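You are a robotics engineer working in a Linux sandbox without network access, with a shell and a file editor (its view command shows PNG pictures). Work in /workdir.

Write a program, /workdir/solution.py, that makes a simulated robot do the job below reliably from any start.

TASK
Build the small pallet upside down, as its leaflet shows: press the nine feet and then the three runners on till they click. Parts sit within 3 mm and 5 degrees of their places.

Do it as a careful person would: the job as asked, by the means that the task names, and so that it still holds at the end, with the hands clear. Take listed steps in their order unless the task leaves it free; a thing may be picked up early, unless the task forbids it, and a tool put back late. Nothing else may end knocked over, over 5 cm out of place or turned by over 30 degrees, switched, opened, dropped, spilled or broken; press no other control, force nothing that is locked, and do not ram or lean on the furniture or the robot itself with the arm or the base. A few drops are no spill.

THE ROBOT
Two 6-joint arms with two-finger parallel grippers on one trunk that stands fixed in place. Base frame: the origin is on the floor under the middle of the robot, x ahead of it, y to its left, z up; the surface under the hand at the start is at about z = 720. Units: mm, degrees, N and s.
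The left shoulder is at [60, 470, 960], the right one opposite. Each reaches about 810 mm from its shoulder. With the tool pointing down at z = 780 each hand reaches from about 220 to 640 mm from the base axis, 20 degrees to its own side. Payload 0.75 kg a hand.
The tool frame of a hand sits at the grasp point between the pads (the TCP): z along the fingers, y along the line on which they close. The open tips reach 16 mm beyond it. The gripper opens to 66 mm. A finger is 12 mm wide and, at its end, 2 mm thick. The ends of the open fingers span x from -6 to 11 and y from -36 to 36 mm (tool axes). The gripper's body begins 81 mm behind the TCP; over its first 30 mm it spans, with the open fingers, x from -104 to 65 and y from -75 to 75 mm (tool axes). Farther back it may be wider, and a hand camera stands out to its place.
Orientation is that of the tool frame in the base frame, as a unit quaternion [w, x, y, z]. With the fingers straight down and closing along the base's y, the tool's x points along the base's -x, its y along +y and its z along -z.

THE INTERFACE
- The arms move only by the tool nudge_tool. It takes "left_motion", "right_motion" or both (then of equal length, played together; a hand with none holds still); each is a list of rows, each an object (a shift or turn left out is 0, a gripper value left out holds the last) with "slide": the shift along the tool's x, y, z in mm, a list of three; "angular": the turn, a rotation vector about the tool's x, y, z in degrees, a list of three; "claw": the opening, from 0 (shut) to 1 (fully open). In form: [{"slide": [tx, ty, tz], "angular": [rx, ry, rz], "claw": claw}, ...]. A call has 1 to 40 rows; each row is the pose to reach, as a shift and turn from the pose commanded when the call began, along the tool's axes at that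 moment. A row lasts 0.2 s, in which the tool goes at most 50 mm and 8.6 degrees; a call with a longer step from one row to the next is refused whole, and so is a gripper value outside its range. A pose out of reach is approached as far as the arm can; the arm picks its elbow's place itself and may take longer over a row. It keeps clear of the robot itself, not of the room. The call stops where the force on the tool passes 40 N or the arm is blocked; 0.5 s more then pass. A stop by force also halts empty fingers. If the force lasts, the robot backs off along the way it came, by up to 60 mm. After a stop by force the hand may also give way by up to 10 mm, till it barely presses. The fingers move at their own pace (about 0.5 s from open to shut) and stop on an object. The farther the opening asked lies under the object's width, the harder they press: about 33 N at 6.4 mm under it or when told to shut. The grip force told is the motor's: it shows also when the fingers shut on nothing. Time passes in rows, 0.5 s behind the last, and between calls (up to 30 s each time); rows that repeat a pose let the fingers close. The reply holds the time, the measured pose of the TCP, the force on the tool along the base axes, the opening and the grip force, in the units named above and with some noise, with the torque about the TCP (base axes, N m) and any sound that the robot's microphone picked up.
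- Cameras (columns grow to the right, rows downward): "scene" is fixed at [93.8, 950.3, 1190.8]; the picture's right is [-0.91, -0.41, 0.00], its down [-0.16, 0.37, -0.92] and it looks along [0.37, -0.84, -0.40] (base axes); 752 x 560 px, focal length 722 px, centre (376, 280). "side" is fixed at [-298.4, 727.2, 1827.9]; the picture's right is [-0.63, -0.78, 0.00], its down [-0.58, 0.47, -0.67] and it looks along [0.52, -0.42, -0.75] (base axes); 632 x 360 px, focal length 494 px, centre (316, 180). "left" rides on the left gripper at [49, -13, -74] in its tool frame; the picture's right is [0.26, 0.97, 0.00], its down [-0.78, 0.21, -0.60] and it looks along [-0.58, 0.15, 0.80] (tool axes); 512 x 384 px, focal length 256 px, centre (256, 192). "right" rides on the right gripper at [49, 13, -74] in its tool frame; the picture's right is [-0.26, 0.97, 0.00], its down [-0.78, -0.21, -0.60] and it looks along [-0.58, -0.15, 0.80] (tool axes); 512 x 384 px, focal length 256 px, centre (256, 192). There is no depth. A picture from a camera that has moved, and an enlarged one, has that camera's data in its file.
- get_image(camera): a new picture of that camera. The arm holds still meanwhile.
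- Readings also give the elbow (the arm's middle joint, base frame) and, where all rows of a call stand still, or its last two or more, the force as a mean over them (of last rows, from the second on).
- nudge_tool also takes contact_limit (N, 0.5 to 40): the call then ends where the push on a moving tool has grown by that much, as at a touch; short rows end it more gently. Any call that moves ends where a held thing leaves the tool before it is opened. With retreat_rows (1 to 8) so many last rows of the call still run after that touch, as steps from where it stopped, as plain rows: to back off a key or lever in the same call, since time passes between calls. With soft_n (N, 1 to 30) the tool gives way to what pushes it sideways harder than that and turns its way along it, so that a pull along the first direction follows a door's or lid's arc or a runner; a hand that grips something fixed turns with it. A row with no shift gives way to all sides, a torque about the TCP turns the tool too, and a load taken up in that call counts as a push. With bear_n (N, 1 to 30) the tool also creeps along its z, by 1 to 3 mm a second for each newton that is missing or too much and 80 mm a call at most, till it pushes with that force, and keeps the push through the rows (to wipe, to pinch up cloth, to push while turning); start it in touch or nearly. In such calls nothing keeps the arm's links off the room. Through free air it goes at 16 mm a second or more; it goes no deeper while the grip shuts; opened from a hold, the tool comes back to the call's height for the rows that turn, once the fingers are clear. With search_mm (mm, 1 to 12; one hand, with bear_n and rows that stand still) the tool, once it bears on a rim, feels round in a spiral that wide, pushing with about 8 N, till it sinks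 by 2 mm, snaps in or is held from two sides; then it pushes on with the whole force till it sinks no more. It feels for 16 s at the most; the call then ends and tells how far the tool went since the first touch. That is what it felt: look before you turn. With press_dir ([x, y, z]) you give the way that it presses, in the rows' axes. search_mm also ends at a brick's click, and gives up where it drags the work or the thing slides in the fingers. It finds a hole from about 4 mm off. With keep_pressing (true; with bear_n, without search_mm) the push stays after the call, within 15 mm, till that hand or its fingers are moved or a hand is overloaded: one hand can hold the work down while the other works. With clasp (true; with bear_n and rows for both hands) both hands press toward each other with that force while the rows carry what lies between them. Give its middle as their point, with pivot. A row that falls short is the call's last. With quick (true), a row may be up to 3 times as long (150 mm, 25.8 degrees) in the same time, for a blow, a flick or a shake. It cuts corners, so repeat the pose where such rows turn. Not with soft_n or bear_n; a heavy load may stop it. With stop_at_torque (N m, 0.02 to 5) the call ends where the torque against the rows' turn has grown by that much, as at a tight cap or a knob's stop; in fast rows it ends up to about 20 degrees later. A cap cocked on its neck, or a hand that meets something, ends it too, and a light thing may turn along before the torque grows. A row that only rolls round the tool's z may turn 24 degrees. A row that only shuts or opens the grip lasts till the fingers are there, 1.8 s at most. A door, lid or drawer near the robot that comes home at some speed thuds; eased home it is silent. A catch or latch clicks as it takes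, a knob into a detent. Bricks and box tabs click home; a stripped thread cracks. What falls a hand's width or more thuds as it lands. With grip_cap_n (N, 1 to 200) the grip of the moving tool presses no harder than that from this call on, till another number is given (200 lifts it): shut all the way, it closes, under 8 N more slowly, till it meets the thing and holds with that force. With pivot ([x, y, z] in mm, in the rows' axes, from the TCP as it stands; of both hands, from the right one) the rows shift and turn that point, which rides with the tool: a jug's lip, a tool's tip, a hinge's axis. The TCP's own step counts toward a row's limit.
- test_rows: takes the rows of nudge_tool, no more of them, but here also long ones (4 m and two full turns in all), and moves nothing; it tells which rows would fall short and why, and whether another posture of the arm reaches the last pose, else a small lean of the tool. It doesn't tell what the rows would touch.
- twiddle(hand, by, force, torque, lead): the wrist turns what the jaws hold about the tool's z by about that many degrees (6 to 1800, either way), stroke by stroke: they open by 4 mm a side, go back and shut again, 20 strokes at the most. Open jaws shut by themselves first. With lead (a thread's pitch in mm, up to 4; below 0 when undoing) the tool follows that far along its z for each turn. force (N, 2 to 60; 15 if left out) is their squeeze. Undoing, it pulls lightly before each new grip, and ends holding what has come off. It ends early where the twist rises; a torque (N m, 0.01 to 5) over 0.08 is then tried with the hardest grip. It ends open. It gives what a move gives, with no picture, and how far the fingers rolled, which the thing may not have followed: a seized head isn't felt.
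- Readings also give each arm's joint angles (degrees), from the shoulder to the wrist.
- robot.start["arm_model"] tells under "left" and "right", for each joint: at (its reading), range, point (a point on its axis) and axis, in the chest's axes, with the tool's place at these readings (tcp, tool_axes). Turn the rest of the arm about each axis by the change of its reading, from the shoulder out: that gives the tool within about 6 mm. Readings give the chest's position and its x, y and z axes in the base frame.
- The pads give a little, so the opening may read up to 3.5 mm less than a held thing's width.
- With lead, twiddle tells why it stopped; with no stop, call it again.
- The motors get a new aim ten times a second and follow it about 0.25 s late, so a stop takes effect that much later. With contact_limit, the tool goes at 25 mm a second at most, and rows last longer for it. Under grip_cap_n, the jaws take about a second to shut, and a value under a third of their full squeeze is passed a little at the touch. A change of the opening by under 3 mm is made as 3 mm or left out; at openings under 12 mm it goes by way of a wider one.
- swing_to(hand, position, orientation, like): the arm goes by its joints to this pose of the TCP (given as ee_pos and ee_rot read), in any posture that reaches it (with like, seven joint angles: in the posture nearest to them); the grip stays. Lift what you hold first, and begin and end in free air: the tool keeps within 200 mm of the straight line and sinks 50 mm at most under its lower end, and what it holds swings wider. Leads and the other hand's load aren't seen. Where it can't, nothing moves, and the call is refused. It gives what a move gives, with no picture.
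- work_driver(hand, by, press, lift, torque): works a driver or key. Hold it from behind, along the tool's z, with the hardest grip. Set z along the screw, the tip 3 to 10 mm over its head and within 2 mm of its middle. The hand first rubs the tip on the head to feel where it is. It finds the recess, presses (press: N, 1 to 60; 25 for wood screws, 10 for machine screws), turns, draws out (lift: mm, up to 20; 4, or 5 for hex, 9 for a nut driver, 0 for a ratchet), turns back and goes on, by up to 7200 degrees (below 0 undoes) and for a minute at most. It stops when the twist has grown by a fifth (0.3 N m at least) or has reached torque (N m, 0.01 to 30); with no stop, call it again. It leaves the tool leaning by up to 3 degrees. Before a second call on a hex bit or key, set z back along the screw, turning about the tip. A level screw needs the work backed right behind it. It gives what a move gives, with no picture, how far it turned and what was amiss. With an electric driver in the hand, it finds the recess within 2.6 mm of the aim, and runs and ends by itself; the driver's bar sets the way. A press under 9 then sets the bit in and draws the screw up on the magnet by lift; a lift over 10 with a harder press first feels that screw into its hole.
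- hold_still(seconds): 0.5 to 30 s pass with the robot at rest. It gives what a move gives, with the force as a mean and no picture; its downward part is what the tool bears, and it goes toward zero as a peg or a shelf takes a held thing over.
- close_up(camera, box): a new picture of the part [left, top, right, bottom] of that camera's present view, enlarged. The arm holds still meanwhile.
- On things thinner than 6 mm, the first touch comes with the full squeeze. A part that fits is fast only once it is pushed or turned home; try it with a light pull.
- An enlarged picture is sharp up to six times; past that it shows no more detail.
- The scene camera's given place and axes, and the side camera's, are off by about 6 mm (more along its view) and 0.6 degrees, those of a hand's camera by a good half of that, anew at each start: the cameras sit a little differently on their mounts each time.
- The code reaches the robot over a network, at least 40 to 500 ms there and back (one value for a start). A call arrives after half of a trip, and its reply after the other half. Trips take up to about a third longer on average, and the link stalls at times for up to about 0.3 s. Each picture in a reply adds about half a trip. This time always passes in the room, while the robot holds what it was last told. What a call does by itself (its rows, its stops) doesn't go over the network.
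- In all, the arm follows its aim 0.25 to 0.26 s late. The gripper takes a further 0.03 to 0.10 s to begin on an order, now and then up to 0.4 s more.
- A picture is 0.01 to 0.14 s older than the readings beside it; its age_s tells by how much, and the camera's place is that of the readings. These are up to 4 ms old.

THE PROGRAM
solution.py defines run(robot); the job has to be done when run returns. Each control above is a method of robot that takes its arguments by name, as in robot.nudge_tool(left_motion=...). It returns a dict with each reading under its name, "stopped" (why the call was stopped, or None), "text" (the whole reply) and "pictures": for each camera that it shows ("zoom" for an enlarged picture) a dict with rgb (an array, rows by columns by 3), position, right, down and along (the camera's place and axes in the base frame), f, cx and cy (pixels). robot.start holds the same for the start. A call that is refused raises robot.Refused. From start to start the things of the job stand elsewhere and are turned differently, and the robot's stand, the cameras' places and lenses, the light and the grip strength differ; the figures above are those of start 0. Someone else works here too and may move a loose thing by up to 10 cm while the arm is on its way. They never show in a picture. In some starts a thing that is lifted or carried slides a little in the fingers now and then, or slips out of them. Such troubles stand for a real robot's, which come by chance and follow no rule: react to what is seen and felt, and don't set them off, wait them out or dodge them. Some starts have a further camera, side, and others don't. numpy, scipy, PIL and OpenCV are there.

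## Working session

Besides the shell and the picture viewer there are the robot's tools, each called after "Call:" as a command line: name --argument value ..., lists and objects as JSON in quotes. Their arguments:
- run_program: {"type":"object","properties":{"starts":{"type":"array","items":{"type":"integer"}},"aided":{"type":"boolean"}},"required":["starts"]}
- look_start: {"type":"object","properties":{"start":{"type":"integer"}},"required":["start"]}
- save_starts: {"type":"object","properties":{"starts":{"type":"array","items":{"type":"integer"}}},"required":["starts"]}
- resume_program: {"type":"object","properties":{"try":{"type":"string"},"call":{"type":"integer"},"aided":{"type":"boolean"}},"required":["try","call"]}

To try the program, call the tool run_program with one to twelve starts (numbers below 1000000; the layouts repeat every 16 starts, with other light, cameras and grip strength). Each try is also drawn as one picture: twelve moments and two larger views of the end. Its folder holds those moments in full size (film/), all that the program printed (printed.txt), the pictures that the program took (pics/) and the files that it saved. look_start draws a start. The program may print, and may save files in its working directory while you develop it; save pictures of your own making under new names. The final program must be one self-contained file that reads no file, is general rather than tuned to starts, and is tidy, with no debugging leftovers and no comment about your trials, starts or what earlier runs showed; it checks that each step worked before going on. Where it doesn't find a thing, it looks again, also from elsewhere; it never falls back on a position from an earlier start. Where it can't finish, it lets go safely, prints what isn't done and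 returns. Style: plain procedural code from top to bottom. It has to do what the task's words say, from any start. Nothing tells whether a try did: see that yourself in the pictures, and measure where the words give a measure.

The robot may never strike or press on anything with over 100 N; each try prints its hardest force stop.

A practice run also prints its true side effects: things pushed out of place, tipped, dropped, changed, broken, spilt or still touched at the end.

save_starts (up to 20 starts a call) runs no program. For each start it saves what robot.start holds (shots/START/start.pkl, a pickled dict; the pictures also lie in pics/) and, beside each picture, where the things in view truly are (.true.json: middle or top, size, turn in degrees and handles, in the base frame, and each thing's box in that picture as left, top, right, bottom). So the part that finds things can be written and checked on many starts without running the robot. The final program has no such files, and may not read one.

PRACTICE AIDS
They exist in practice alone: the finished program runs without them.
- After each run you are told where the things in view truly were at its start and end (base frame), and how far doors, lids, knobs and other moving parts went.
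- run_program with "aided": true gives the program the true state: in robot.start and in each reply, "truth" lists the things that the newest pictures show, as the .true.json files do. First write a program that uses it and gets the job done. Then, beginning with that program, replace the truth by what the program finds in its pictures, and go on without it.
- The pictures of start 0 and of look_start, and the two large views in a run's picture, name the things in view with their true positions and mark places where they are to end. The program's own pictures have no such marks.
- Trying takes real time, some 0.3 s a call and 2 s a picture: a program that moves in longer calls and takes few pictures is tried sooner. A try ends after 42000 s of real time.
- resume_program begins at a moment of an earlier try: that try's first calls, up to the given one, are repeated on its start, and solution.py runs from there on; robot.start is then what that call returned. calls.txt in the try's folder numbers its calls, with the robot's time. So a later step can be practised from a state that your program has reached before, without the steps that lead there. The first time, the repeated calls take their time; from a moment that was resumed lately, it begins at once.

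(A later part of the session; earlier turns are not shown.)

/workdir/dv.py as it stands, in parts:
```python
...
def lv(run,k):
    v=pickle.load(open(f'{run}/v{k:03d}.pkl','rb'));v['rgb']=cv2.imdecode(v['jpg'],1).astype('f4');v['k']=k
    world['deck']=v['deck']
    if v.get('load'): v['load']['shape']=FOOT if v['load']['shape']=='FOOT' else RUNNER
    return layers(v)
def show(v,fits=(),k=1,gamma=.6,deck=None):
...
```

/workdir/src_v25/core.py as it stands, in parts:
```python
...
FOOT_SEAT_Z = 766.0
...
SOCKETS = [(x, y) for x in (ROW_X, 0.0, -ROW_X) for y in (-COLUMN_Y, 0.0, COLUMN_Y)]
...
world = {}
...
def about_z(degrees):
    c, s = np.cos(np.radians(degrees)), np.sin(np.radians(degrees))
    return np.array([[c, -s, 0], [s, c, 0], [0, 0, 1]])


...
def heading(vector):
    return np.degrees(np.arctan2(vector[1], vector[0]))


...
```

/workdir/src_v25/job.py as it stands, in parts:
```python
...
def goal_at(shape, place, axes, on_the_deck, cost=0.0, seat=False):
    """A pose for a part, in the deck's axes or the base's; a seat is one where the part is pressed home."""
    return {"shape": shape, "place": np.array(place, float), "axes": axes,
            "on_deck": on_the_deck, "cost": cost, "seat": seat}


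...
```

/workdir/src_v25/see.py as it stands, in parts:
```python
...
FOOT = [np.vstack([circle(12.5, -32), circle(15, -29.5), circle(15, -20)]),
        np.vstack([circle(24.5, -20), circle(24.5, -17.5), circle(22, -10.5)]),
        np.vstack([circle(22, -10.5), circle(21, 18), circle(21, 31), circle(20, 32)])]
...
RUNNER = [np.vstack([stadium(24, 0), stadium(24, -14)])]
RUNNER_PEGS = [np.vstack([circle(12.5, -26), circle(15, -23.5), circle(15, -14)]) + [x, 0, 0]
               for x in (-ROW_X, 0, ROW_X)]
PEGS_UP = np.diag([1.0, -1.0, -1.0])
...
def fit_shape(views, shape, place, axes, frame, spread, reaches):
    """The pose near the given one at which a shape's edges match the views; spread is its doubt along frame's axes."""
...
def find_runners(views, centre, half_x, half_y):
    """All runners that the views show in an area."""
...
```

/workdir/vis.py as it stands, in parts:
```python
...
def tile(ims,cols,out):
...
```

Call:
run_program --starts '[300,301,302,303,304,305,306,307]' --aided true

```text
start 300: the program ran to its end; ended at 1529 s after 895 calls; force stops 0; side effects: none; picture: runs/044_start300/film.png
truly, at the start (base frame, mm): pallet deck middle [492.0, -32.0, 733.0], turned -90.0 degrees; pallet foot middle [392.0, 396.0, 756.0], turned -90.0 degrees; pallet foot middle [392.0, 320.0, 756.0], turned -90.0 degrees; pallet foot middle [392.0, 244.0, 756.0], turned -90.0 degrees; pallet foot middle [480.0, 396.0, 756.0], turned -90.0 degrees; pallet foot middle [480.0, 320.0, 756.0], turned -90.0 degrees; pallet foot middle [480.0, 244.0, 756.0], turned -90.0 degrees; pallet foot middle [568.0, 396.0, 756.0], turned -90.0 degrees; pallet foot middle [565.0, 334.0, 747.0], turned 131.0 degrees; pallet foot middle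 [698.0, 191.0, 743.0], turned 120.0 degrees; pallet runner middle [458.0, -303.0, 737.0], turned -90.0 degrees; pallet runner middle [458.0, -381.0, 737.0], turned -90.0 degrees; pallet runner middle [458.0, -459.0, 737.0], turned -90.0 degrees; foot tray middle [480.0, 320.0, 725.0], turned -90.0 degrees; runner tray middle [458.0, -381.0, 724.0], turned -90.0 degrees
truly, at the end (base frame, mm): pallet deck middle [494.0, -28.0, 733.0], turned -90.0 degrees; pallet foot middle [611.0, 141.0, 766.0], turned 161.0 degrees; pallet foot middle [612.0, -27.0, 766.0], turned -128.0 degrees; pallet foot middle [614.0, -195.0, 766.0], turned -48.0 degrees; pallet foot middle [493.0, 140.0, 766.0], turned -119.0 degrees; pallet foot middle [494.0, -28.0, 766.0], turned 171.0 degrees; pallet foot middle [496.0, -196.0, 766.0], turned -108.0 degrees; pallet foot middle [378.0, -197.0, 766.0], turned -96.0 degrees; pallet foot middle [376.0, -29.0, 766.0], turned 167.0 degrees; pallet foot middle [375.0, 139.0, 766.0], turned 17.0 degrees; pallet runner middle [493.0, 140.0, 799.0], turned 90.0 degrees; pallet runner middle [494.0, -28.0, 799.0], turned -89.0 degrees; pallet runner middle [496.0, -196.0, 799.0], turned 90.0 degrees; runner tray middle [458.0, -380.0, 724.0], turned -90.0 degrees; foot tray middle [480.0, 320.0, 725.0], turned -90.0 degrees; left full carton flap middle [584.0, -705.0, 1122.0], turned to 243.0 degrees (shut 0.0, open 190.0)
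truly, parts that move: left full carton flap turns from 0 (shut) to 190 (open) degrees: 243 at the start, 243 to 243 on the way, 243 at the end; barcode reader clear key slides from 0 (shut) to 2 (open) mm: -0 at the start, -0 to -0 on the way, -0 at the end; barcode reader power key slides from 0 (shut) to 2 (open) mm: -0 at the start, -0 to -0 on the way, -0 at the end
trying again: dropped for practice
trying again: dropped for practice
trying again: a part has turned in the fingers
trying again: a part has turned in the fingers
trying again: a part has been put back
trying again: dropped for practice
trying again: dropped for practice
trying again: dropped for practice
trying again: dropped for practice
trying again: a runner had to be rolled onto its side
trying again: a runner had to be tipped back onto its pegs
trying again: a runner had to be tipped back onto its pegs
The pallet is built.

start 301: the program ran to its end; ended at 1324 s after 660 calls; force stops 0; side effects: none; picture: runs/044_start301/film.png
truly, at the start (base frame, mm): pallet deck middle [452.0, 77.0, 733.0], turned -89.0 degrees; pallet foot middle [342.0, 496.0, 756.0], turned -90.0 degrees; pallet foot middle [342.0, 420.0, 756.0], turned -90.0 degrees; pallet foot middle [342.0, 344.0, 756.0], turned -90.0 degrees; pallet foot middle [430.0, 496.0, 756.0], turned -90.0 degrees; pallet foot middle [430.0, 420.0, 756.0], turned -90.0 degrees; pallet foot middle [430.0, 344.0, 756.0], turned -90.0 degrees; pallet foot middle [518.0, 496.0, 756.0], turned -90.0 degrees; pallet foot middle [518.0, 420.0, 756.0], turned -90.0 degrees; pallet foot middle [518.0, 344.0, 756.0], turned -90.0 degrees; pallet runner middle [470.0, -214.0, 737.0], turned -103.0 degrees; pallet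 runner middle [453.0, -290.0, 737.0], turned -103.0 degrees; pallet runner middle [435.0, -366.0, 737.0], turned -103.0 degrees; foot tray middle [430.0, 420.0, 725.0], turned -90.0 degrees; runner tray middle [453.0, -290.0, 724.0], turned -103.0 degrees; pallet leaflet middle [750.0, 134.0, 853.0], turned -96.0 degrees
truly, at the end (base frame, mm): pallet deck middle [452.0, 77.0, 733.0], turned -89.0 degrees; pallet foot middle [568.0, 246.0, 766.0], turned -40.0 degrees; pallet foot middle [570.0, 78.0, 766.0], turned 150.0 degrees; pallet foot middle [572.0, -90.0, 766.0], turned 151.0 degrees; pallet foot middle [336.0, -92.0, 766.0], turned -153.0 degrees; pallet foot middle [332.0, 244.0, 766.0], turned 27.0 degrees; pallet foot middle [334.0, 76.0, 766.0], turned 63.0 degrees; pallet foot middle [450.0, 245.0, 766.0], turned -119.0 degrees; pallet foot middle [452.0, 77.0, 766.0], turned -100.0 degrees; pallet foot middle [454.0, -91.0, 766.0], turned 130.0 degrees; pallet runner middle [450.0, 245.0, 799.0], turned -89.0 degrees; pallet runner middle [452.0, 77.0, 799.0], turned -89.0 degrees; pallet runner middle [454.0, -91.0, 799.0], turned -89.0 degrees; foot tray middle [430.0, 420.0, 725.0], turned -90.0 degrees; runner tray middle [453.0, -290.0, 724.0], turned -103.0 degrees; left full carton flap middle [534.0, -605.0, 1122.0], turned to 243.0 degrees (shut 0.0, open 190.0)
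truly, parts that move: left full carton flap turns from 0 (shut) to 190 (open) degrees: 243 at the start, 243 to 243 on the way, 243 at the end; barcode reader clear key slides from 0 (shut) to 2 (open) mm: -0 at the start, -0 to -0 on the way, -0 at the end
trying again: dropped for practice
trying again: dropped for practice
trying again: dropped for practice
trying again: dropped for practice
trying again: dropped for practice
The pallet is built.

start 302: the program ran to its end; ended at 1026 s after 304 calls; force stops 0; side effects: none; picture: runs/044_start302/film.png
truly, at the start (base frame, mm): pallet deck middle [445.0, 80.0, 733.0], turned -90.0 degrees; pallet foot middle [341.0, 500.0, 756.0], turned -93.0 degrees; pallet foot middle [338.0, 424.0, 756.0], turned -93.0 degrees; pallet foot middle [334.0, 348.0, 756.0], turned -93.0 degrees; pallet foot middle [429.0, 496.0, 756.0], turned -93.0 degrees; pallet foot middle [426.0, 420.0, 756.0], turned -93.0 degrees; pallet foot middle [422.0, 344.0, 756.0], turned -93.0 degrees; pallet foot middle [517.0, 492.0, 756.0], turned -93.0 degrees; pallet foot middle [514.0, 416.0, 756.0], turned -93.0 degrees; pallet foot middle [607.0, 381.0, 743.0], turned 49.0 degrees; pallet runner middle [408.0, -178.0, 737.0], turned -90.0 degrees; pallet runner middle [408.0, -256.0, 737.0], turned -90.0 degrees; pallet runner middle [408.0, -334.0, 737.0], turned -90.0 degrees; foot tray middle [426.0, 420.0, 725.0], turned -93.0 degrees; runner tray middle [408.0, -256.0, 724.0], turned -90.0 degrees
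truly, at the end (base frame, mm): pallet deck middle [445.0, 80.0, 733.0], turned -90.0 degrees; pallet foot middle [341.0, 500.0, 756.0], turned -93.0 degrees; pallet foot middle [338.0, 424.0, 756.0], turned -93.0 degrees; pallet foot middle [469.0, -62.0, 771.0], turned -58.0 degrees; pallet foot middle [429.0, 496.0, 756.0], turned -93.0 degrees; pallet foot middle [426.0, 420.0, 756.0], turned -93.0 degrees; pallet foot middle [422.0, 344.0, 756.0], turned -93.0 degrees; pallet foot middle [517.0, 492.0, 756.0], turned -93.0 degrees; pallet foot middle [514.0, 416.0, 756.0], turned -93.0 degrees; pallet foot middle [607.0, 381.0, 743.0], turned 49.0 degrees; pallet runner middle [408.0, -178.0, 737.0], turned -90.0 degrees; pallet runner middle [408.0, -256.0, 737.0], turned -90.0 degrees; pallet runner middle [408.0, -334.0, 737.0], turned -90.0 degrees; foot tray middle [426.0, 420.0, 725.0], turned -93.0 degrees; runner tray middle [408.0, -256.0, 724.0], turned -90.0 degrees; barcode reader clear key middle [316.0, 738.0, 763.0], slid to -0.0 (shut 0.0, open 2.0)
truly, parts that move: barcode reader clear key slides from 0 (shut) to 2 (open) mm: -0 at the start, -0 to -0 on the way, -0 at the end; barcode reader power key slides from 0 (shut) to 2 (open) mm: -0 at the start, -0 to -0 on the way, -0 at the end
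trying again: dropped for practice
trying again: a part is not where it was
trying again: a part is not where it was
trying again: a part is not where it was
trying again: a part is not where it was
trying again: a part is not where it was
trying again: a part is not where it was
trying again: a part is not where it was
trying again: a part is not where it was
trying again: a part is not where it was
Not finished (no part could be pressed into the next seat): 9 feet and 3 runners are not pressed on.

start 303: the program ran to its end; ended at 2154 s after 1082 calls; force stops 0; side effects: none; picture: runs/044_start303/film.png
truly, at the start (base frame, mm): pallet deck middle [497.0, 80.0, 733.0], turned -90.0 degrees; pallet foot middle [395.0, 486.0, 756.0], turned -90.0 degrees; pallet foot middle [396.0, 410.0, 756.0], turned -90.0 degrees; pallet foot middle [396.0, 334.0, 756.0], turned -90.0 degrees; pallet foot middle [483.0, 486.0, 756.0], turned -90.0 degrees; pallet foot middle [484.0, 410.0, 756.0], turned -90.0 degrees; pallet foot middle [484.0, 334.0, 756.0], turned -90.0 degrees; pallet foot middle [591.0, 487.0, 749.0], turned -64.0 degrees; pallet foot middle [572.0, 410.0, 756.0], turned -90.0 degrees; pallet foot middle [655.0, 354.0, 743.0], turned 58.0 degrees; pallet runner middle [468.0, -211.0, 737.0], turned -89.0 degrees; pallet runner middle [469.0, -289.0, 737.0], turned -89.0 degrees; pallet runner middle [470.0, -367.0, 737.0], turned -89.0 degrees; foot tray middle [484.0, 410.0, 725.0], turned -90.0 degrees; runner tray middle [469.0, -289.0, 724.0], turned -89.0 degrees
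truly, at the end (base frame, mm): pallet deck middle [499.0, 79.0, 733.0], turned -90.0 degrees; pallet foot middle [616.0, 248.0, 766.0], turned -108.0 degrees; pallet foot middle [617.0, 80.0, 766.0], turned 132.0 degrees; pallet foot middle [619.0, -88.0, 766.0], turned -106.0 degrees; pallet foot middle [498.0, 247.0, 766.0], turned -119.0 degrees; pallet foot middle [499.0, 79.0, 766.0], turned -78.0 degrees; pallet foot middle [501.0, -89.0, 766.0], turned -96.0 degrees; pallet foot middle [381.0, 78.0, 766.0], turned -114.0 degrees; pallet foot middle [383.0, -90.0, 766.0], turned -168.0 degrees; pallet foot middle [380.0, 246.0, 766.0], turned -80.0 degrees; pallet runner middle [475.0, 191.0, 756.0], turned 92.0 degrees; pallet runner middle [498.0, 247.0, 799.0], turned -90.0 degrees; pallet runner middle [499.0, 79.0, 799.0], turned -90.0 degrees; foot tray middle [484.0, 410.0, 725.0], turned -90.0 degrees; runner tray middle [469.0, -289.0, 724.0], turned -89.0 degrees; left full carton flap middle [584.0, -605.0, 1122.0], turned to 243.0 degrees (shut 0.0, open 190.0)
truly, parts that move: left full carton flap turns from 0 (shut) to 190 (open) degrees: 243 at the start, 243 to 243 on the way, 243 at the end; barcode reader clear key slides from 0 (shut) to 2 (open) mm: -0 at the start, -0 to -0 on the way, -0 at the end
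trying again: dropped for practice
trying again: dropped for practice
trying again: dropped for practice
trying again: a runner had to be tipped back onto its pegs
trying again: dropped for practice
trying again: a part has moved
trying again: a runner had to be rolled onto its side
trying again: a runner had to be tipped back onto its pegs
trying again: dropped for practice
trying again: a runner had to be rolled onto its side
trying again: a runner had to be tipped back onto its pegs
trying again: no part for the next seat is in sight and within reach
trying again: no part for the next seat is in sight and within reach
trying again: no part for the next seat is in sight and within reach
trying again: no part for the next seat is in sight and within reach
trying again: no part for the next seat is in sight and within reach
trying again: no part for the next seat is in sight and within reach
trying again: no part for the next seat is in sight and within reach
trying again: no part for the next seat is in sight and within reach
trying again: no part for the next seat is in sight and within reach
trying again: no part for the next seat is in sight and within reach
Not finished (no part could be pressed into the next seat): 0 feet and 1 runners are not pressed on.

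start 304: the program ran to its end; ended at 1040 s after 647 calls; force stops 0; side effects: none; picture: runs/044_start304/film.png
truly, at the start (base frame, mm): pallet deck middle [406.0, 80.0, 733.0], turned -90.0 degrees; pallet foot middle [342.0, 496.0, 756.0], turned -90.0 degrees; pallet foot middle [342.0, 420.0, 756.0], turned -90.0 degrees; pallet foot middle [342.0, 344.0, 756.0], turned -90.0 degrees; pallet foot middle [430.0, 496.0, 756.0], turned -90.0 degrees; pallet foot middle [430.0, 420.0, 756.0], turned -90.0 degrees; pallet foot middle [430.0, 344.0, 756.0], turned -90.0 degrees; pallet foot middle [518.0, 496.0, 756.0], turned -90.0 degrees; pallet foot middle [518.0, 420.0, 756.0], turned -90.0 degrees; pallet foot middle [623.0, 448.0, 743.0], turned 154.0 degrees; pallet runner middle [451.0, -205.0, 737.0], turned -90.0 degrees; pallet runner middle [451.0, -283.0, 737.0], turned -90.0 degrees; pallet runner middle [451.0, -361.0, 737.0], turned -90.0 degrees; foot tray middle [430.0, 420.0, 725.0], turned -90.0 degrees; runner tray middle [451.0, -283.0, 724.0], turned -90.0 degrees; pallet leaflet middle [738.0, 166.0, 853.0], turned -85.0 degrees
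truly, at the end (base frame, mm): pallet deck middle [406.0, 82.0, 733.0], turned -90.0 degrees; pallet foot middle [524.0, 82.0, 766.0], turned -60.0 degrees; pallet foot middle [287.0, -86.0, 766.0], turned -54.0 degrees; pallet foot middle [523.0, -86.0, 766.0], turned 102.0 degrees; pallet foot middle [288.0, 82.0, 766.0], turned -59.0 degrees; pallet foot middle [405.0, -86.0, 766.0], turned -70.0 degrees; pallet foot middle [524.0, 250.0, 766.0], turned -70.0 degrees; pallet foot middle [406.0, 250.0, 766.0], turned -120.0 degrees; pallet foot middle [406.0, 82.0, 766.0], turned -171.0 degrees; pallet foot middle [288.0, 250.0, 766.0], turned -71.0 degrees; pallet runner middle [406.0, 250.0, 799.0], turned -90.0 degrees; pallet runner middle [406.0, 82.0, 799.0], turned -90.0 degrees; pallet runner middle [405.0, -86.0, 799.0], turned -90.0 degrees; foot tray middle [430.0, 420.0, 725.0], turned -90.0 degrees; runner tray middle [451.0, -283.0, 724.0], turned -90.0 degrees; left full carton flap middle [534.0, -605.0, 1122.0], turned to 243.0 degrees (shut 0.0, open 190.0)
truly, parts that move: left full carton flap turns from 0 (shut) to 190 (open) degrees: 243 at the start, 243 to 243 on the way, 243 at the end; barcode reader clear key slides from 0 (shut) to 2 (open) mm: -0 at the start, -0 to -0 on the way, -0 at the end
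trying again: dropped for practice
trying again: a part has moved
trying again: dropped for practice
trying again: dropped for practice
The pallet is built.

start 305: the program ran to its end; ended at 1062 s after 665 calls; force stops 0; side effects: none; picture: runs/044_start305/film.png
truly, at the start (base frame, mm): pallet deck middle [456.0, 75.0, 733.0], turned -92.0 degrees; pallet foot middle [274.0, 515.0, 743.0], turned -132.0 degrees; pallet foot middle [342.0, 420.0, 756.0], turned -90.0 degrees; pallet foot middle [342.0, 344.0, 756.0], turned -90.0 degrees; pallet foot middle [430.0, 496.0, 756.0], turned -90.0 degrees; pallet foot middle [430.0, 420.0, 756.0], turned -90.0 degrees; pallet foot middle [430.0, 344.0, 756.0], turned -90.0 degrees; pallet foot middle [518.0, 496.0, 756.0], turned -90.0 degrees; pallet foot middle [518.0, 420.0, 756.0], turned -90.0 degrees; pallet foot middle [606.0, 423.0, 743.0], turned 142.0 degrees; pallet runner middle [440.0, -197.0, 737.0], turned -91.0 degrees; pallet runner middle [438.0, -275.0, 737.0], turned -91.0 degrees; pallet runner middle [436.0, -353.0, 737.0], turned -91.0 degrees; foot tray middle [430.0, 420.0, 725.0], turned -90.0 degrees; runner tray middle [438.0, -275.0, 724.0], turned -91.0 degrees; barcode reader middle [340.0, 740.0, 742.0], turned -30.0 degrees
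truly, at the end (base frame, mm): pallet deck middle [458.0, 73.0, 733.0], turned -92.0 degrees; pallet foot middle [333.0, -90.0, 766.0], turned 24.0 degrees; pallet foot middle [576.0, 69.0, 766.0], turned 7.0 degrees; pallet foot middle [569.0, -99.0, 766.0], turned -64.0 degrees; pallet foot middle [464.0, 241.0, 766.0], turned 172.0 degrees; pallet foot middle [340.0, 78.0, 766.0], turned -154.0 degrees; pallet foot middle [582.0, 237.0, 766.0], turned -62.0 degrees; pallet foot middle [458.0, 73.0, 766.0], turned -143.0 degrees; pallet foot middle [451.0, -95.0, 766.0], turned 127.0 degrees; pallet foot middle [346.0, 246.0, 766.0], turned -28.0 degrees; pallet runner middle [464.0, 241.0, 799.0], turned -92.0 degrees; pallet runner middle [458.0, 73.0, 799.0], turned -92.0 degrees; pallet runner middle [451.0, -95.0, 799.0], turned -92.0 degrees; foot tray middle [428.0, 421.0, 725.0], turned -90.0 degrees; runner tray middle [437.0, -276.0, 724.0], turned -92.0 degrees; left full carton flap middle [534.0, -605.0, 1122.0], turned to 243.0 degrees (shut 0.0, open 190.0)
truly, parts that move: left full carton flap turns from 0 (shut) to 190 (open) degrees: 243 at the start, 243 to 243 on the way, 243 at the end; barcode reader clear key slides from 0 (shut) to 2 (open) mm: -0 at the start, -0 to -0 on the way, -0 at the end
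trying again: dropped for practice
trying again: dropped for practice
trying again: the left arm was stopped on its way
trying again: dropped for practice
trying again: dropped for practice
The pallet is built.

start 306: the program ran to its end; ended at 1086 s after 655 calls; force stops 0; side effects: none; picture: runs/044_start306/film.png
truly, at the start (base frame, mm): pallet deck middle [420.0, 74.0, 733.0], turned -91.0 degrees; pallet foot middle [343.0, 495.0, 756.0], turned -92.0 degrees; pallet foot middle [340.0, 419.0, 756.0], turned -92.0 degrees; pallet foot middle [337.0, 343.0, 756.0], turned -92.0 degrees; pallet foot middle [431.0, 491.0, 756.0], turned -92.0 degrees; pallet foot middle [428.0, 415.0, 756.0], turned -92.0 degrees; pallet foot middle [425.0, 339.0, 756.0], turned -92.0 degrees; pallet foot middle [519.0, 487.0, 756.0], turned -92.0 degrees; pallet foot middle [516.0, 411.0, 756.0], turned -92.0 degrees; pallet foot middle [513.0, 336.0, 756.0], turned -92.0 degrees; pallet runner middle [430.0, -206.0, 737.0], turned -81.0 degrees; pallet runner middle [442.0, -283.0, 737.0], turned -81.0 degrees; pallet runner middle [454.0, -360.0, 737.0], turned -81.0 degrees; foot tray middle [428.0, 415.0, 725.0], turned -92.0 degrees; runner tray middle [442.0, -283.0, 724.0], turned -81.0 degrees
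truly, at the end (base frame, mm): pallet deck middle [421.0, 75.0, 733.0], turned -91.0 degrees; pallet foot middle [542.0, 240.0, 766.0], turned -55.0 degrees; pallet foot middle [539.0, 72.0, 766.0], turned -34.0 degrees; pallet foot middle [535.0, -95.0, 766.0], turned -77.0 degrees; pallet foot middle [421.0, 75.0, 766.0], turned -144.0 degrees; pallet foot middle [306.0, 245.0, 766.0], turned 158.0 degrees; pallet foot middle [417.0, -93.0, 766.0], turned -54.0 degrees; pallet foot middle [303.0, 77.0, 766.0], turned -154.0 degrees; pallet foot middle [299.0, -90.0, 766.0], turned -115.0 degrees; pallet foot middle [424.0, 243.0, 766.0], turned -75.0 degrees; pallet runner middle [424.0, 243.0, 799.0], turned -91.0 degrees; pallet runner middle [421.0, 75.0, 799.0], turned -91.0 degrees; pallet runner middle [417.0, -93.0, 799.0], turned -91.0 degrees; foot tray middle [428.0, 415.0, 725.0], turned -92.0 degrees; runner tray middle [442.0, -283.0, 724.0], turned -81.0 degrees; left full carton flap middle [534.0, -605.0, 1122.0], turned to 243.0 degrees (shut 0.0, open 190.0)
truly, parts that move: left full carton flap turns from 0 (shut) to 190 (open) degrees: 243 at the start, 243 to 243 on the way, 243 at the end; barcode reader clear key slides from 0 (shut) to 2 (open) mm: -0 at the start, -0 to -0 on the way, -0 at the end; barcode reader power key slides from 0 (shut) to 2 (open) mm: -0 at the start, -0 to -0 on the way, -0 at the end
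trying again: dropped for practice
trying again: the left arm was stopped on its way
trying again: dropped for practice
trying again: dropped for practice
trying again: dropped for practice
trying again: dropped for practice
trying again: dropped for practice
The pallet is built.

start 307: the program ran to its end; ended at 1275 s after 734 calls; force stops 0; side effects: none; picture: runs/044_start307/film.png
truly, at the start (base frame, mm): pallet deck middle [445.0, 130.0, 733.0], turned -90.0 degrees; pallet foot middle [336.0, 549.0, 756.0], turned -91.0 degrees; pallet foot middle [335.0, 473.0, 756.0], turned -91.0 degrees; pallet foot middle [333.0, 397.0, 756.0], turned -91.0 degrees; pallet foot middle [424.0, 547.0, 756.0], turned -91.0 degrees; pallet foot middle [422.0, 471.0, 756.0], turned -91.0 degrees; pallet foot middle [421.0, 395.0, 756.0], turned -91.0 degrees; pallet foot middle [512.0, 545.0, 756.0], turned -91.0 degrees; pallet foot middle [510.0, 469.0, 756.0], turned -91.0 degrees; pallet foot middle [509.0, 393.0, 756.0], turned -91.0 degrees; pallet runner middle [452.0, -170.0, 737.0], turned -103.0 degrees; pallet runner middle [435.0, -246.0, 737.0], turned -103.0 degrees; pallet runner middle [417.0, -322.0, 737.0], turned -103.0 degrees; foot tray middle [422.0, 471.0, 725.0], turned -91.0 degrees; runner tray middle [435.0, -246.0, 724.0], turned -103.0 degrees; pallet leaflet middle [743.0, 233.0, 853.0], turned -90.0 degrees
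truly, at the end (base frame, mm): pallet deck middle [447.0, 131.0, 733.0], turned -90.0 degrees; pallet foot middle [329.0, -37.0, 766.0], turned -98.0 degrees; pallet foot middle [565.0, -38.0, 766.0], turned 148.0 degrees; pallet foot middle [329.0, 131.0, 766.0], turned 45.0 degrees; pallet foot middle [565.0, 298.0, 766.0], turned -123.0 degrees; pallet foot middle [329.0, 299.0, 766.0], turned -58.0 degrees; pallet foot middle [565.0, 130.0, 766.0], turned -149.0 degrees; pallet foot middle [447.0, 299.0, 766.0], turned -121.0 degrees; pallet foot middle [447.0, 131.0, 766.0], turned -135.0 degrees; pallet foot middle [447.0, -37.0, 766.0], turned -172.0 degrees; pallet runner middle [447.0, 299.0, 799.0], turned -90.0 degrees; pallet runner middle [447.0, 131.0, 799.0], turned -90.0 degrees; pallet runner middle [447.0, -37.0, 799.0], turned -90.0 degrees; foot tray middle [423.0, 471.0, 725.0], turned -91.0 degrees; left full carton flap middle [534.0, -555.0, 1122.0], turned to 243.0 degrees (shut 0.0, open 190.0); runner tray middle [435.0, -246.0, 724.0], turned -103.0 degrees
truly, parts that move: left full carton flap turns from 0 (shut) to 190 (open) degrees: 243 at the start, 243 to 243 on the way, 243 at the end; barcode reader clear key slides from 0 (shut) to 2 (open) mm: -0 at the start, -0 to -0 on the way, -0 at the end; near full carton flap turns from 0 (shut) to 190 (open) degrees: 267 at the start, 267 to 267 on the way, 267 at the end; barcode reader power key slides from 0 (shut) to 2 (open) mm: -0 at the start, -0 to -0 on the way, -0 at the end
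trying again: a part slipped from the left hand
trying again: dropped for practice
trying again: a part has moved
trying again: dropped for practice
trying again: dropped for practice
trying again: a part has turned in the fingers
trying again: a part has been put back
trying again: dropped for practice
trying again: a part slipped from the right hand
trying again: dropped for practice
The pallet is built.
```

```bash
cd /workdir; rm -rf runs/*/pics; sed -n '/SCENARIO/,$p' runs/044_start302/log.txt | cut -c1-330 | head -30; cat dv.py
```

```text
SCENARIO drop pallet foot row 7 of 12 at [  92.  -157.7  880.2]
   now [([469.0, -62.0, 771.0], 14), ([607.0, 381.0, 743.0], 93)]
!!! MISHAP dropped for practice call~ 81 view 29 t 173.1
   deck True [ 0.2 -0.2 -0.1] (411, 153, 0.99)
survey views 30 40 expected 9 ['[596. 361. 743.] t97 0.92', '[509. 474. 757.] t0 0.83', '[410. 329. 756.] t0 0.83', '[415. 405. 757.] t0 0.80', '[503. 398. 756.] t0 0.80', '[327. 412. 755.] t0 0.79', '[333. 488. 757.] t0 0.79', '[421. 481. 757.] t0 0.77', '[448. -82. 767.] t0 0.67']
t=232.7 call~102 SEAT 0 right [448.2 -81.9 767.1] -> [ 118.4 -168.   766. ] seat=True cost 10 tilt 20 cpu 0.1
!!! MISHAP a part is not where it was call~ 105 view 40 t 269.7
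   deck True [-0.  -0.3  0.1] (381, 122, 0.99)
survey views 41 51 expected 9 ['[595. 360. 745.] t93 0.94', '[509. 474. 757.] t0 0.83', '[445. -81. 767.] t43 0.83', '[421. 481. 756.] t0 0.82', '[503. 398. 757.] t0 0.78', '[409. 329. 755.] t0 0.78', '[415. 405. 757.] t0 0.78', '[333. 488. 755.] t0 0.78', '[327. 411. 757.] t0 0.68']
t=326.6 call~126 SEAT 0 right [445.4 -80.9 767.1] -> [-59.1  63.  762. ] seat=False cost 69 tilt 50 cpu 0.3
!!! MISHAP a part is not where it was call~ 129 view 51 t 363.9
   deck True [-0.1  0.4 -0.1] (402, 128, 0.99)
survey views 52 62 expected 9 ['[596. 361. 743.] t93 0.91', '[509. 474. 757.] t0 0.84', '[409. 329. 756.] t0 0.83', '[327. 412. 757.] t0 0.81', '[503. 399. 755.] t0 0.80', '[333. 488. 756.] t0 0.75', '[415. 405. 756.] t0 0.75', '[421. 481. 757.] t0 0.70', '[448. -83. 766.] t0 0.66']
t=420.8 call~150 SEAT 0 right [447.6 -82.7 766.4] -> [ 118.4 -168.   766. ] seat=True cost 10 tilt 20 cpu 0.1
!!! MISHAP a part is not where it was call~ 153 view 62 t 457.9
   deck True [ 0.3 -0.   0. ] (406, 132, 1.0)
survey views 63 73 expected 9 ['[596. 360. 744.] t91 0.94', '[503. 398. 757.] t0 0.82', '[509. 474. 757.] t0 0.80', '[409. 329. 756.] t0 0.80', '[333. 488. 756.] t0 0.79', '[421. 481. 756.] t0 0.79', '[415. 405. 757.] t0 0.78', '[327. 412. 757.] t0 0.71', '[446. -81. 769.] t0 0.62']
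t=514.7 call~174 SEAT 0 right [446.1 -80.6 768.5] -> [ 118.4 -168.   766. ] seat=True cost 10 tilt 20 cpu 0.1
!!! MISHAP a part is not where it was call~ 177 view 73 t 552.1
   deck True [-0.1  0.2 -0. ] (404, 168, 1.0)
survey views 74 84 expected 9 ['[597. 360. 743.] t96 0.92', '[409. 329. 756.] t0 0.84', '[415. 405. 757.] t0 0.83', '[327. 412. 757.] t0 0.82', '[421. 481. 757.] t0 0.82', '[503. 398. 756.] t0 0.80', '[333. 487. 757.] t0 0.75', '[448. -83. 766.] t0 0.73', '[509. 475. 756.] t0 0.71']
t=609.4 call~198 SEAT 0 right [447.7 -83.5 766.3] -> [ 118.4 -168.   766. ] seat=True cost 10 tilt 20 cpu 0.1
!!! MISHAP a part is not where it was call~ 201 view 84 t 646.5
   deck True [-0.1 -0.   0. ] (401, 128, 0.99)
survey views 85 95 expected 9 ['[596. 361. 744.] t94 0.93', '[509. 474. 757.] t0 0.85', '[409. 329. 757.] t0 0.82', '[327. 412. 757.] t0 0.82', '[503. 399. 755.] t0 0.80', '[415. 405. 757.] t0 0.77', '[333. 488. 756.] t0 0.74', '[421. 481. 757.] t0 0.73', '[447. -81. 767.] t0 0.65']
t=703.5 call~222 SEAT 0 right [446.5 -81.5 767.4] -> [ 118.4 -168.   766. ] seat=True cost 10 tilt 20 cpu 0.1
!!! MISHAP a part is not where it was call~ 225 view 95 t 740.6
   deck True [-0.1 -0.2 -0. ] (409, 155, 0.99)
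survey views 96 106 expected 9 ['[596. 361. 744.] t96 0.92', '[509. 474. 757.] t0 0.82', '[415. 405. 757.] t0 0.81', '[409. 329. 756.] t0 0.81', '[503. 399. 756.] t0 0.79', '[327. 412. 755.] t0 0.79', '[333. 487. 757.] t0 0.78', '[421. 481. 757.] t0 0.76', '[449. -84. 766.] t0 0.69']
t=797.6 call~246 SEAT 0 right [449.2 -83.7 765.7] -> [ 118.4 -168.   766. ] seat=True cost 10 tilt 20 cpu 0.1
import pickle,sys,glob,time
exec(open('src/core.py').read()+open('src/see.py').read()+open('src/job.py').read())
from vis import tile
np.set_printoptions(precision=2,suppress=True,linewidth=170)
def lv(run,k):
    v=pickle.load(open(f'{run}/v{k:03d}.pkl','rb'));v['rgb']=cv2.imdecode(v['jpg'],1).astype('f4');v['k']=k
    world['deck']=v['deck']
    if v.get('load'): v['load']['shape']=FOOT if v['load']['shape']=='FOOT' else RUNNER
    return layers(v)
def show(v,fits=(),k=1,gamma=.6,deck=None):
    im=(255*(v['rgb']/255.)**gamma).astype('u1')
    im=cv2.resize(im,None,fx=k,fy=k,interpolation=cv2.INTER_CUBIC)
    def dots(p,col,vv=v):
        for u in project(vv,p)[0]:
            if abs(u).max()<2000: cv2.circle(im,tuple(np.round((u+.5)*k-.5).astype(int).tolist()),1 if k>1 else 0,col,-1)
    for f in fits: dots(edge_marks(v,f['shape'],f['place'],f['axes'])[0],(255,0,0))
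    if deck is not None:
        d=v['deck'];dots(DECK_MARKS[0]@about_z(d[2]).T+[d[0],d[1],0],(255,255,0),deck)
    cv2.putText(im,str(v['k']),(4,16),0,.6,(255,255,255),2)
    return im
if __name__=='__main__':
    run=glob.glob('runs/'+sys.argv[1]+'*')[0]
    ims=[show(lv(run,int(k))) for k in sys.argv[2:]]
    tile(ims,3 if len(ims)>4 else 2,'v/a.png')
```

```bash
cd /workdir && sed -n '/SEAT 9/,$p' runs/044_start303/log.txt | grep -E "SEAT|MISHAP|survey|SCEN|now|lined|let go" | cut -c1-250 | head -60
```

```text
t=1011.6 call~454 SEAT 9 right [ 473.5 -201.2  750.3] -> [-34.5 -84.  768. ] seat=False cost 87 tilt 20 cpu 1.3
   lined TRUE-est [ 2.2  0.3 -0.1] tilt 1 yaw 2.5 deckerr [0.2 0.4 0.8]
   let go at [ 0.7 -0.9  0.5] TRUE-est [ 3.4 -1.3  1. ] tilt 0 yaw 2.5 deckerr [0.2 0.4 0.8]
t=1047.3 call~472 SEAT 9 left [468.4   4.2 768. ] -> [  0. 168. 812.] seat=True cost 38 tilt 24 cpu 0.1
SCENARIO drop pallet runner row 8 of 15 at [-11.9  87.8 885.5]
   now [([467.0, 143.0, 767.0], 90)]
!!! MISHAP dropped for practice call~ 482 view 124 t 1072.0
survey views 125 131 expected 3 ['[ 477. -280.  751.] t0 0.95', '[ 482. -358.  750.] t0 0.93', '[468. 151. 767.] t94 0.88']
!!! MISHAP a runner had to be tipped back onto its pegs call~ 501 view 130 t 1121.1
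survey views 131 137 expected 3 ['[475. 204. 740.] t178 0.94', '[ 476. -280.  750.] t0 0.94', '[ 478. -359.  750.] t0 0.92']
t=1147.6 call~516 SEAT 9 right [ 476.  -280.   750.5] -> [-34.5 -84.  768. ] seat=False cost 92 tilt 12 cpu 1.0
   lined TRUE-est [ 1.5 -0.2  0.8] tilt 1 yaw 1.5 deckerr [0.2 0.4 0.8]
   let go at [ 1.7 -1.   0.1] TRUE-est [ 3.4 -1.3  1. ] tilt 0 yaw 2.5 deckerr [0.2 0.4 0.8]
t=1185.7 call~534 SEAT 9 left [468.4   4.2 768. ] -> [  0. 168. 812.] seat=True cost 38 tilt 24 cpu 0.1
   lined TRUE-est [-1.3  0.9 -0.2] tilt 1 yaw 2.5 deckerr [-0.1  0.9  0.9]
   let go at [ 0.5 -0.5 -0.5] TRUE-est [-0.7 -0.1  0. ] tilt 0 yaw 1.5 deckerr [-0.  -0.1 -0.1]
t=1229.5 call~556 SEAT 10 right [ 478.4 -358.8  750. ] -> [-34.5 -96.  768. ] seat=False cost 97 tilt 12 cpu 1.0
   lined TRUE-est [2.2 0.  0.8] tilt 1 yaw 2.5 deckerr [-0.7 -0.2 -0.1]
   let go at [ 1.3 -0.7  0.9] TRUE-est [ 3.7 -1.1  1. ] tilt 0 yaw 1.5 deckerr [-0.7 -0.2 -0.1]
t=1269.9 call~576 SEAT 10 left [469.4  -8.  768. ] -> [  0.   0. 812.] seat=True cost 46 tilt 32 cpu 0.9
SCENARIO drop pallet runner row 7 of 9 at [ -1.1  -0.  873.3]
   now [([475.0, 191.0, 756.0], 180), ([498.0, -4.0, 756.0], 180)]
!!! MISHAP dropped for practice call~ 588 view 151 t 1299.0
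survey views 152 158 expected 2 ['[474. 203. 741.] t179 0.95', '[500.   5. 744.] t180 0.93']
t=1326.2 call~601 SEAT 10 right [500.3   5.4 744.1] -> [ 475.8 -280.   749.7] seat=False cost 54 tilt 132 cpu 0.1
!!! MISHAP a part has moved call~ 606 view 159 t 1342.7
survey views 160 166 expected 2 ['[476. 204. 740.] t179 0.95', '[500.   6. 743.] t179 0.94']
t=1371.3 call~620 SEAT 10 right [500.5   5.5 743.4] -> [ 475.8 -280.   724. ] seat=False cost 89 tilt 148 cpu 0.1
   lined TRUE-est [ 0.8  1.1 26.3] tilt 179 yaw 2.5 deckerr [-0.4  0.  -0. ]
   let go at [1.1 0.9 1. ] TRUE-est [ 2.2  2.  26. ] tilt 180 yaw 1.5 deckerr [-0.4  0.  -0. ]
t=1417.5 call~639 SEAT 10 right [ 475.8 -280.   724. ] -> [ 475.8 -280.   749.7] seat=False cost 43 tilt 132 cpu 0.2
   lined TRUE-est [  2.9 -11.4   9. ] tilt 85 yaw 0.5 deckerr [-0.4  0.  -0. ]
   let go at [0.5 0.5 1.7] TRUE-est [ 3.5 -9.  11.3] tilt 90 yaw 1.5 deckerr [-0.4  0.  -0. ]
!!! MISHAP a runner had to be rolled onto its side call~ 660 view 173 t 1467.5
survey views 174 184 expected 2 ['[474. 200. 745.] t180 0.94', '[ 446. -277.  748.] t93 0.62']
!!! MISHAP a runner had to be tipped back onto its pegs call~ 689 view 183 t 1548.2
survey views 184 190 expected 2 ['[474. 203. 740.] t178 0.94', '[ 477. -319.  751.] t0 0.94']
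t=1571.2 call~703 SEAT 10 right [ 477.2 -319.2  750.6] -> [-34.5 -84.  768. ] seat=False cost 95 tilt 12 cpu 1.1
   lined TRUE-est [1.3 0.2 0.6] tilt 1 yaw 1.5 deckerr [-0.8 -0.1 -0. ]
   let go at [-0.1  0.7  0.3] TRUE-est [0.7 1.  1. ] tilt 0 yaw 1.5 deckerr [-0.8 -0.1 -0. ]
t=1612.7 call~723 SEAT 10 left [469.1   3.9 768. ] -> [  0.   0. 812.] seat=True cost 39 tilt 28 cpu 0.1
SCENARIO drop pallet runner row 7 of 9 at [ -2.7  -1.7 867.4]
   now [([475.0, 191.0, 756.0], 180), ([480.0, -9.0, 756.0], 180)]
!!! MISHAP dropped for practice call~ 735 view 195 t 1640.4
survey views 196 202 expected 2 ['[475. 202. 742.] t179 0.95', '[483.   0. 743.] t179 0.90']
t=1668.0 call~748 SEAT 10 right [483.4   0.4 742.8] -> [ 475.8 -280.   724. ] seat=False cost 89 tilt 148 cpu 0.1
   lined TRUE-est [ 1.7  0.5 26.3] tilt 180 yaw 1.5 deckerr [-0.6 -0.5 -0.1]
   let go at [-1.3 -1.3 -0.7] TRUE-est [ 1.3 -0.  26. ] tilt 180 yaw 1.5 deckerr [-0.6 -0.5 -0.1]
t=1715.7 call~768 SEAT 10 right [ 475.8 -280.   724. ] -> [ 475.8 -280.   749.7] seat=False cost 43 tilt 132 cpu 0.2
   lined TRUE-est [  2.8 -11.2   8.9] tilt 85 yaw 0.5 deckerr [-0.6 -0.5 -0.1]
   let go at [1.1 0.  1.5] TRUE-est [ 3.5 -9.  11.3] tilt 90 yaw 2.5 deckerr [-0.6 -0.5 -0.1]
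!!! MISHAP a runner had to be rolled onto its side call~ 789 view 209 t 1767.3
survey views 210 216 expected 2 ['[476. 204. 740.] t179 0.96', '[ 477. -276.  749.] t91 0.94']
!!! MISHAP a runner had to be tipped back onto its pegs call~ 808 view 215 t 1816.0
survey views 216 222 expected 2 ['[475. 204. 740.] t178 0.95', '[ 478. -320.  751.] t0 0.94']
t=1840.2 call~822 SEAT 10 right [ 477.6 -319.5  750.5] -> [-34.5 -84.  768. ] seat=False cost 95 tilt 12 cpu 1.0
   lined TRUE-est [ 1.2 -0.   0.4] tilt 1 yaw 1.5 deckerr [-0.5 -0.3 -0.1]
   let go at [ 0.2 -0.2  0.2] TRUE-est [ 1.9 -0.2  1. ] tilt 0 yaw 2.5 deckerr [-0.5 -0.3 -0.1]
t=1877.9 call~840 SEAT 10 left [468.9   4.  768. ] -> [  0.   0. 812.] seat=True cost 39 tilt 28 cpu 0.1
   lined TRUE-est [ 0.7 -0.4  0.9] tilt 1 yaw 1.5 deckerr [-0.5  0.1  0.1]
```

View /workdir/runs/044_start303/film.png

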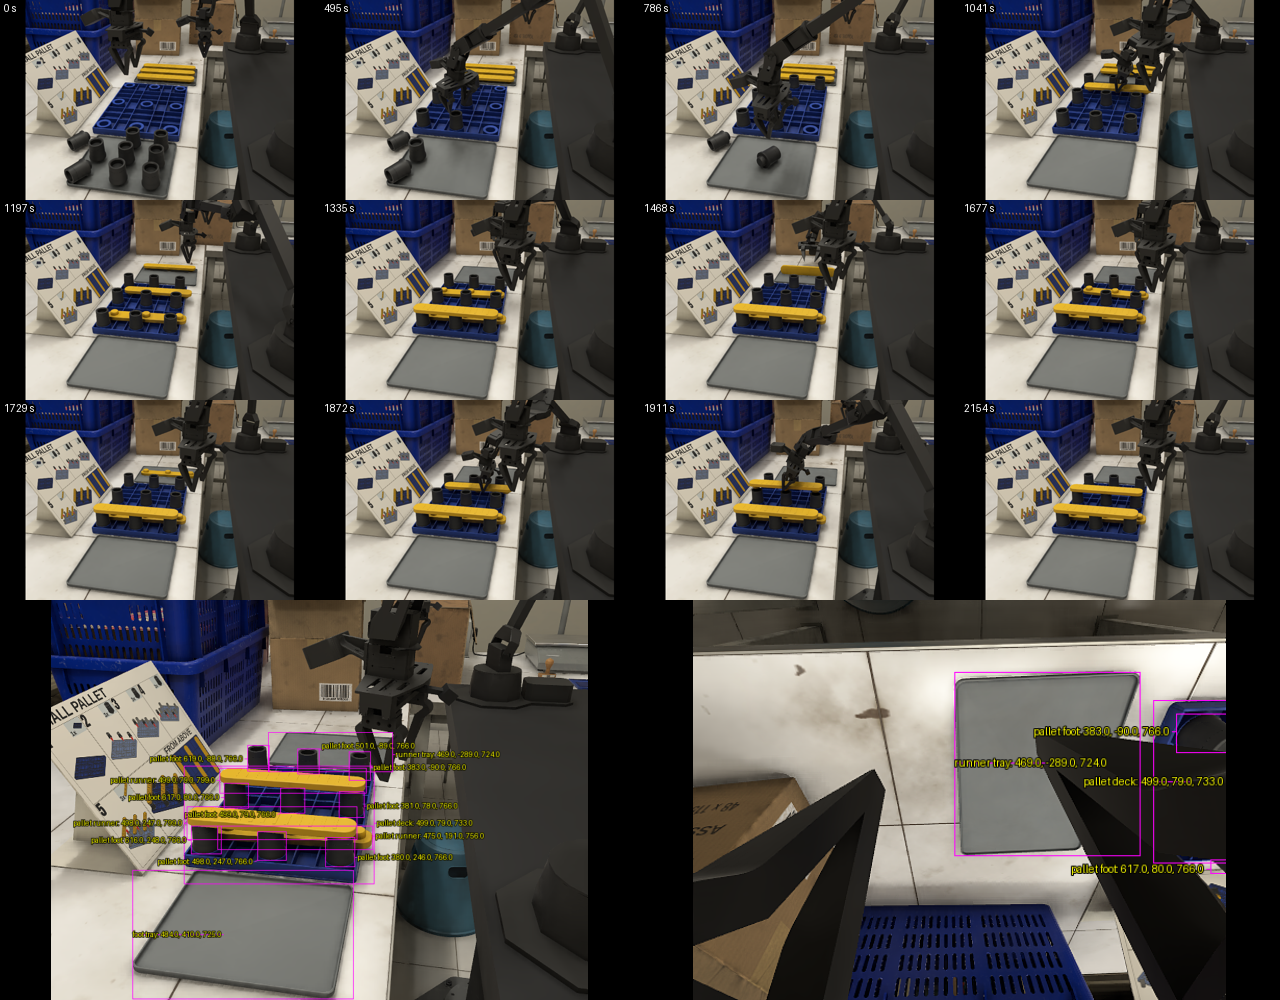

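```bash
cd /workdir && cat > t34.py <<'E'
from dv import *
world.update(loose=[],fitted=[],bench=[],rack=[],failed=[])
run='runs/044_start303'
V=[lv(run,k) for k in range(125,131)]
world['fitted']=[goal_at(FOOT, [x, y, FOOT_SEAT_Z], np.eye(3), True, seat=True) for x, y in SOCKETS]
R=find_runners(V,world['deck'][:2]+[40,-180],300,440)
r=[x for x in R if x['place'][1]>100][0];print(r['place'],r['axes'],r['score'])
o=dict(r,place=r['place']-14*r['axes'][:,2],axes=r['axes']@PEGS_UP)
fr=about_z(heading(r['axes'][:,0]))
for x in (r,o):
    f=fit_shape(V,RUNNER+RUNNER_PEGS,x['place'],x['axes'],fr,(15,15,8,8,2,5),(3,2,1.5));print(f['place'],f['axes'][:,2],f['score'])
ims=[show(v,[dict(r,shape=RUNNER+RUNNER_PEGS)]) for v in V[2:]]
run='runs/044_start302'
ims+=[show(lv(run,k)) for k in (40,51)]
tile(ims,3,'v/a.png')
E
python t34.py
```

```text
[467.93 151.12 767.39] [[ 1.    0.02 -0.09]
 [-0.09 -0.07 -0.99]
 [-0.02  1.   -0.07]] 0.8761453310573565
[468.09 151.03 767.53] [-0.09 -0.99 -0.07] 0.8750814125176933
[469.33 165.89 767.63] [0.09 0.99 0.07] 0.9164685246644231
```

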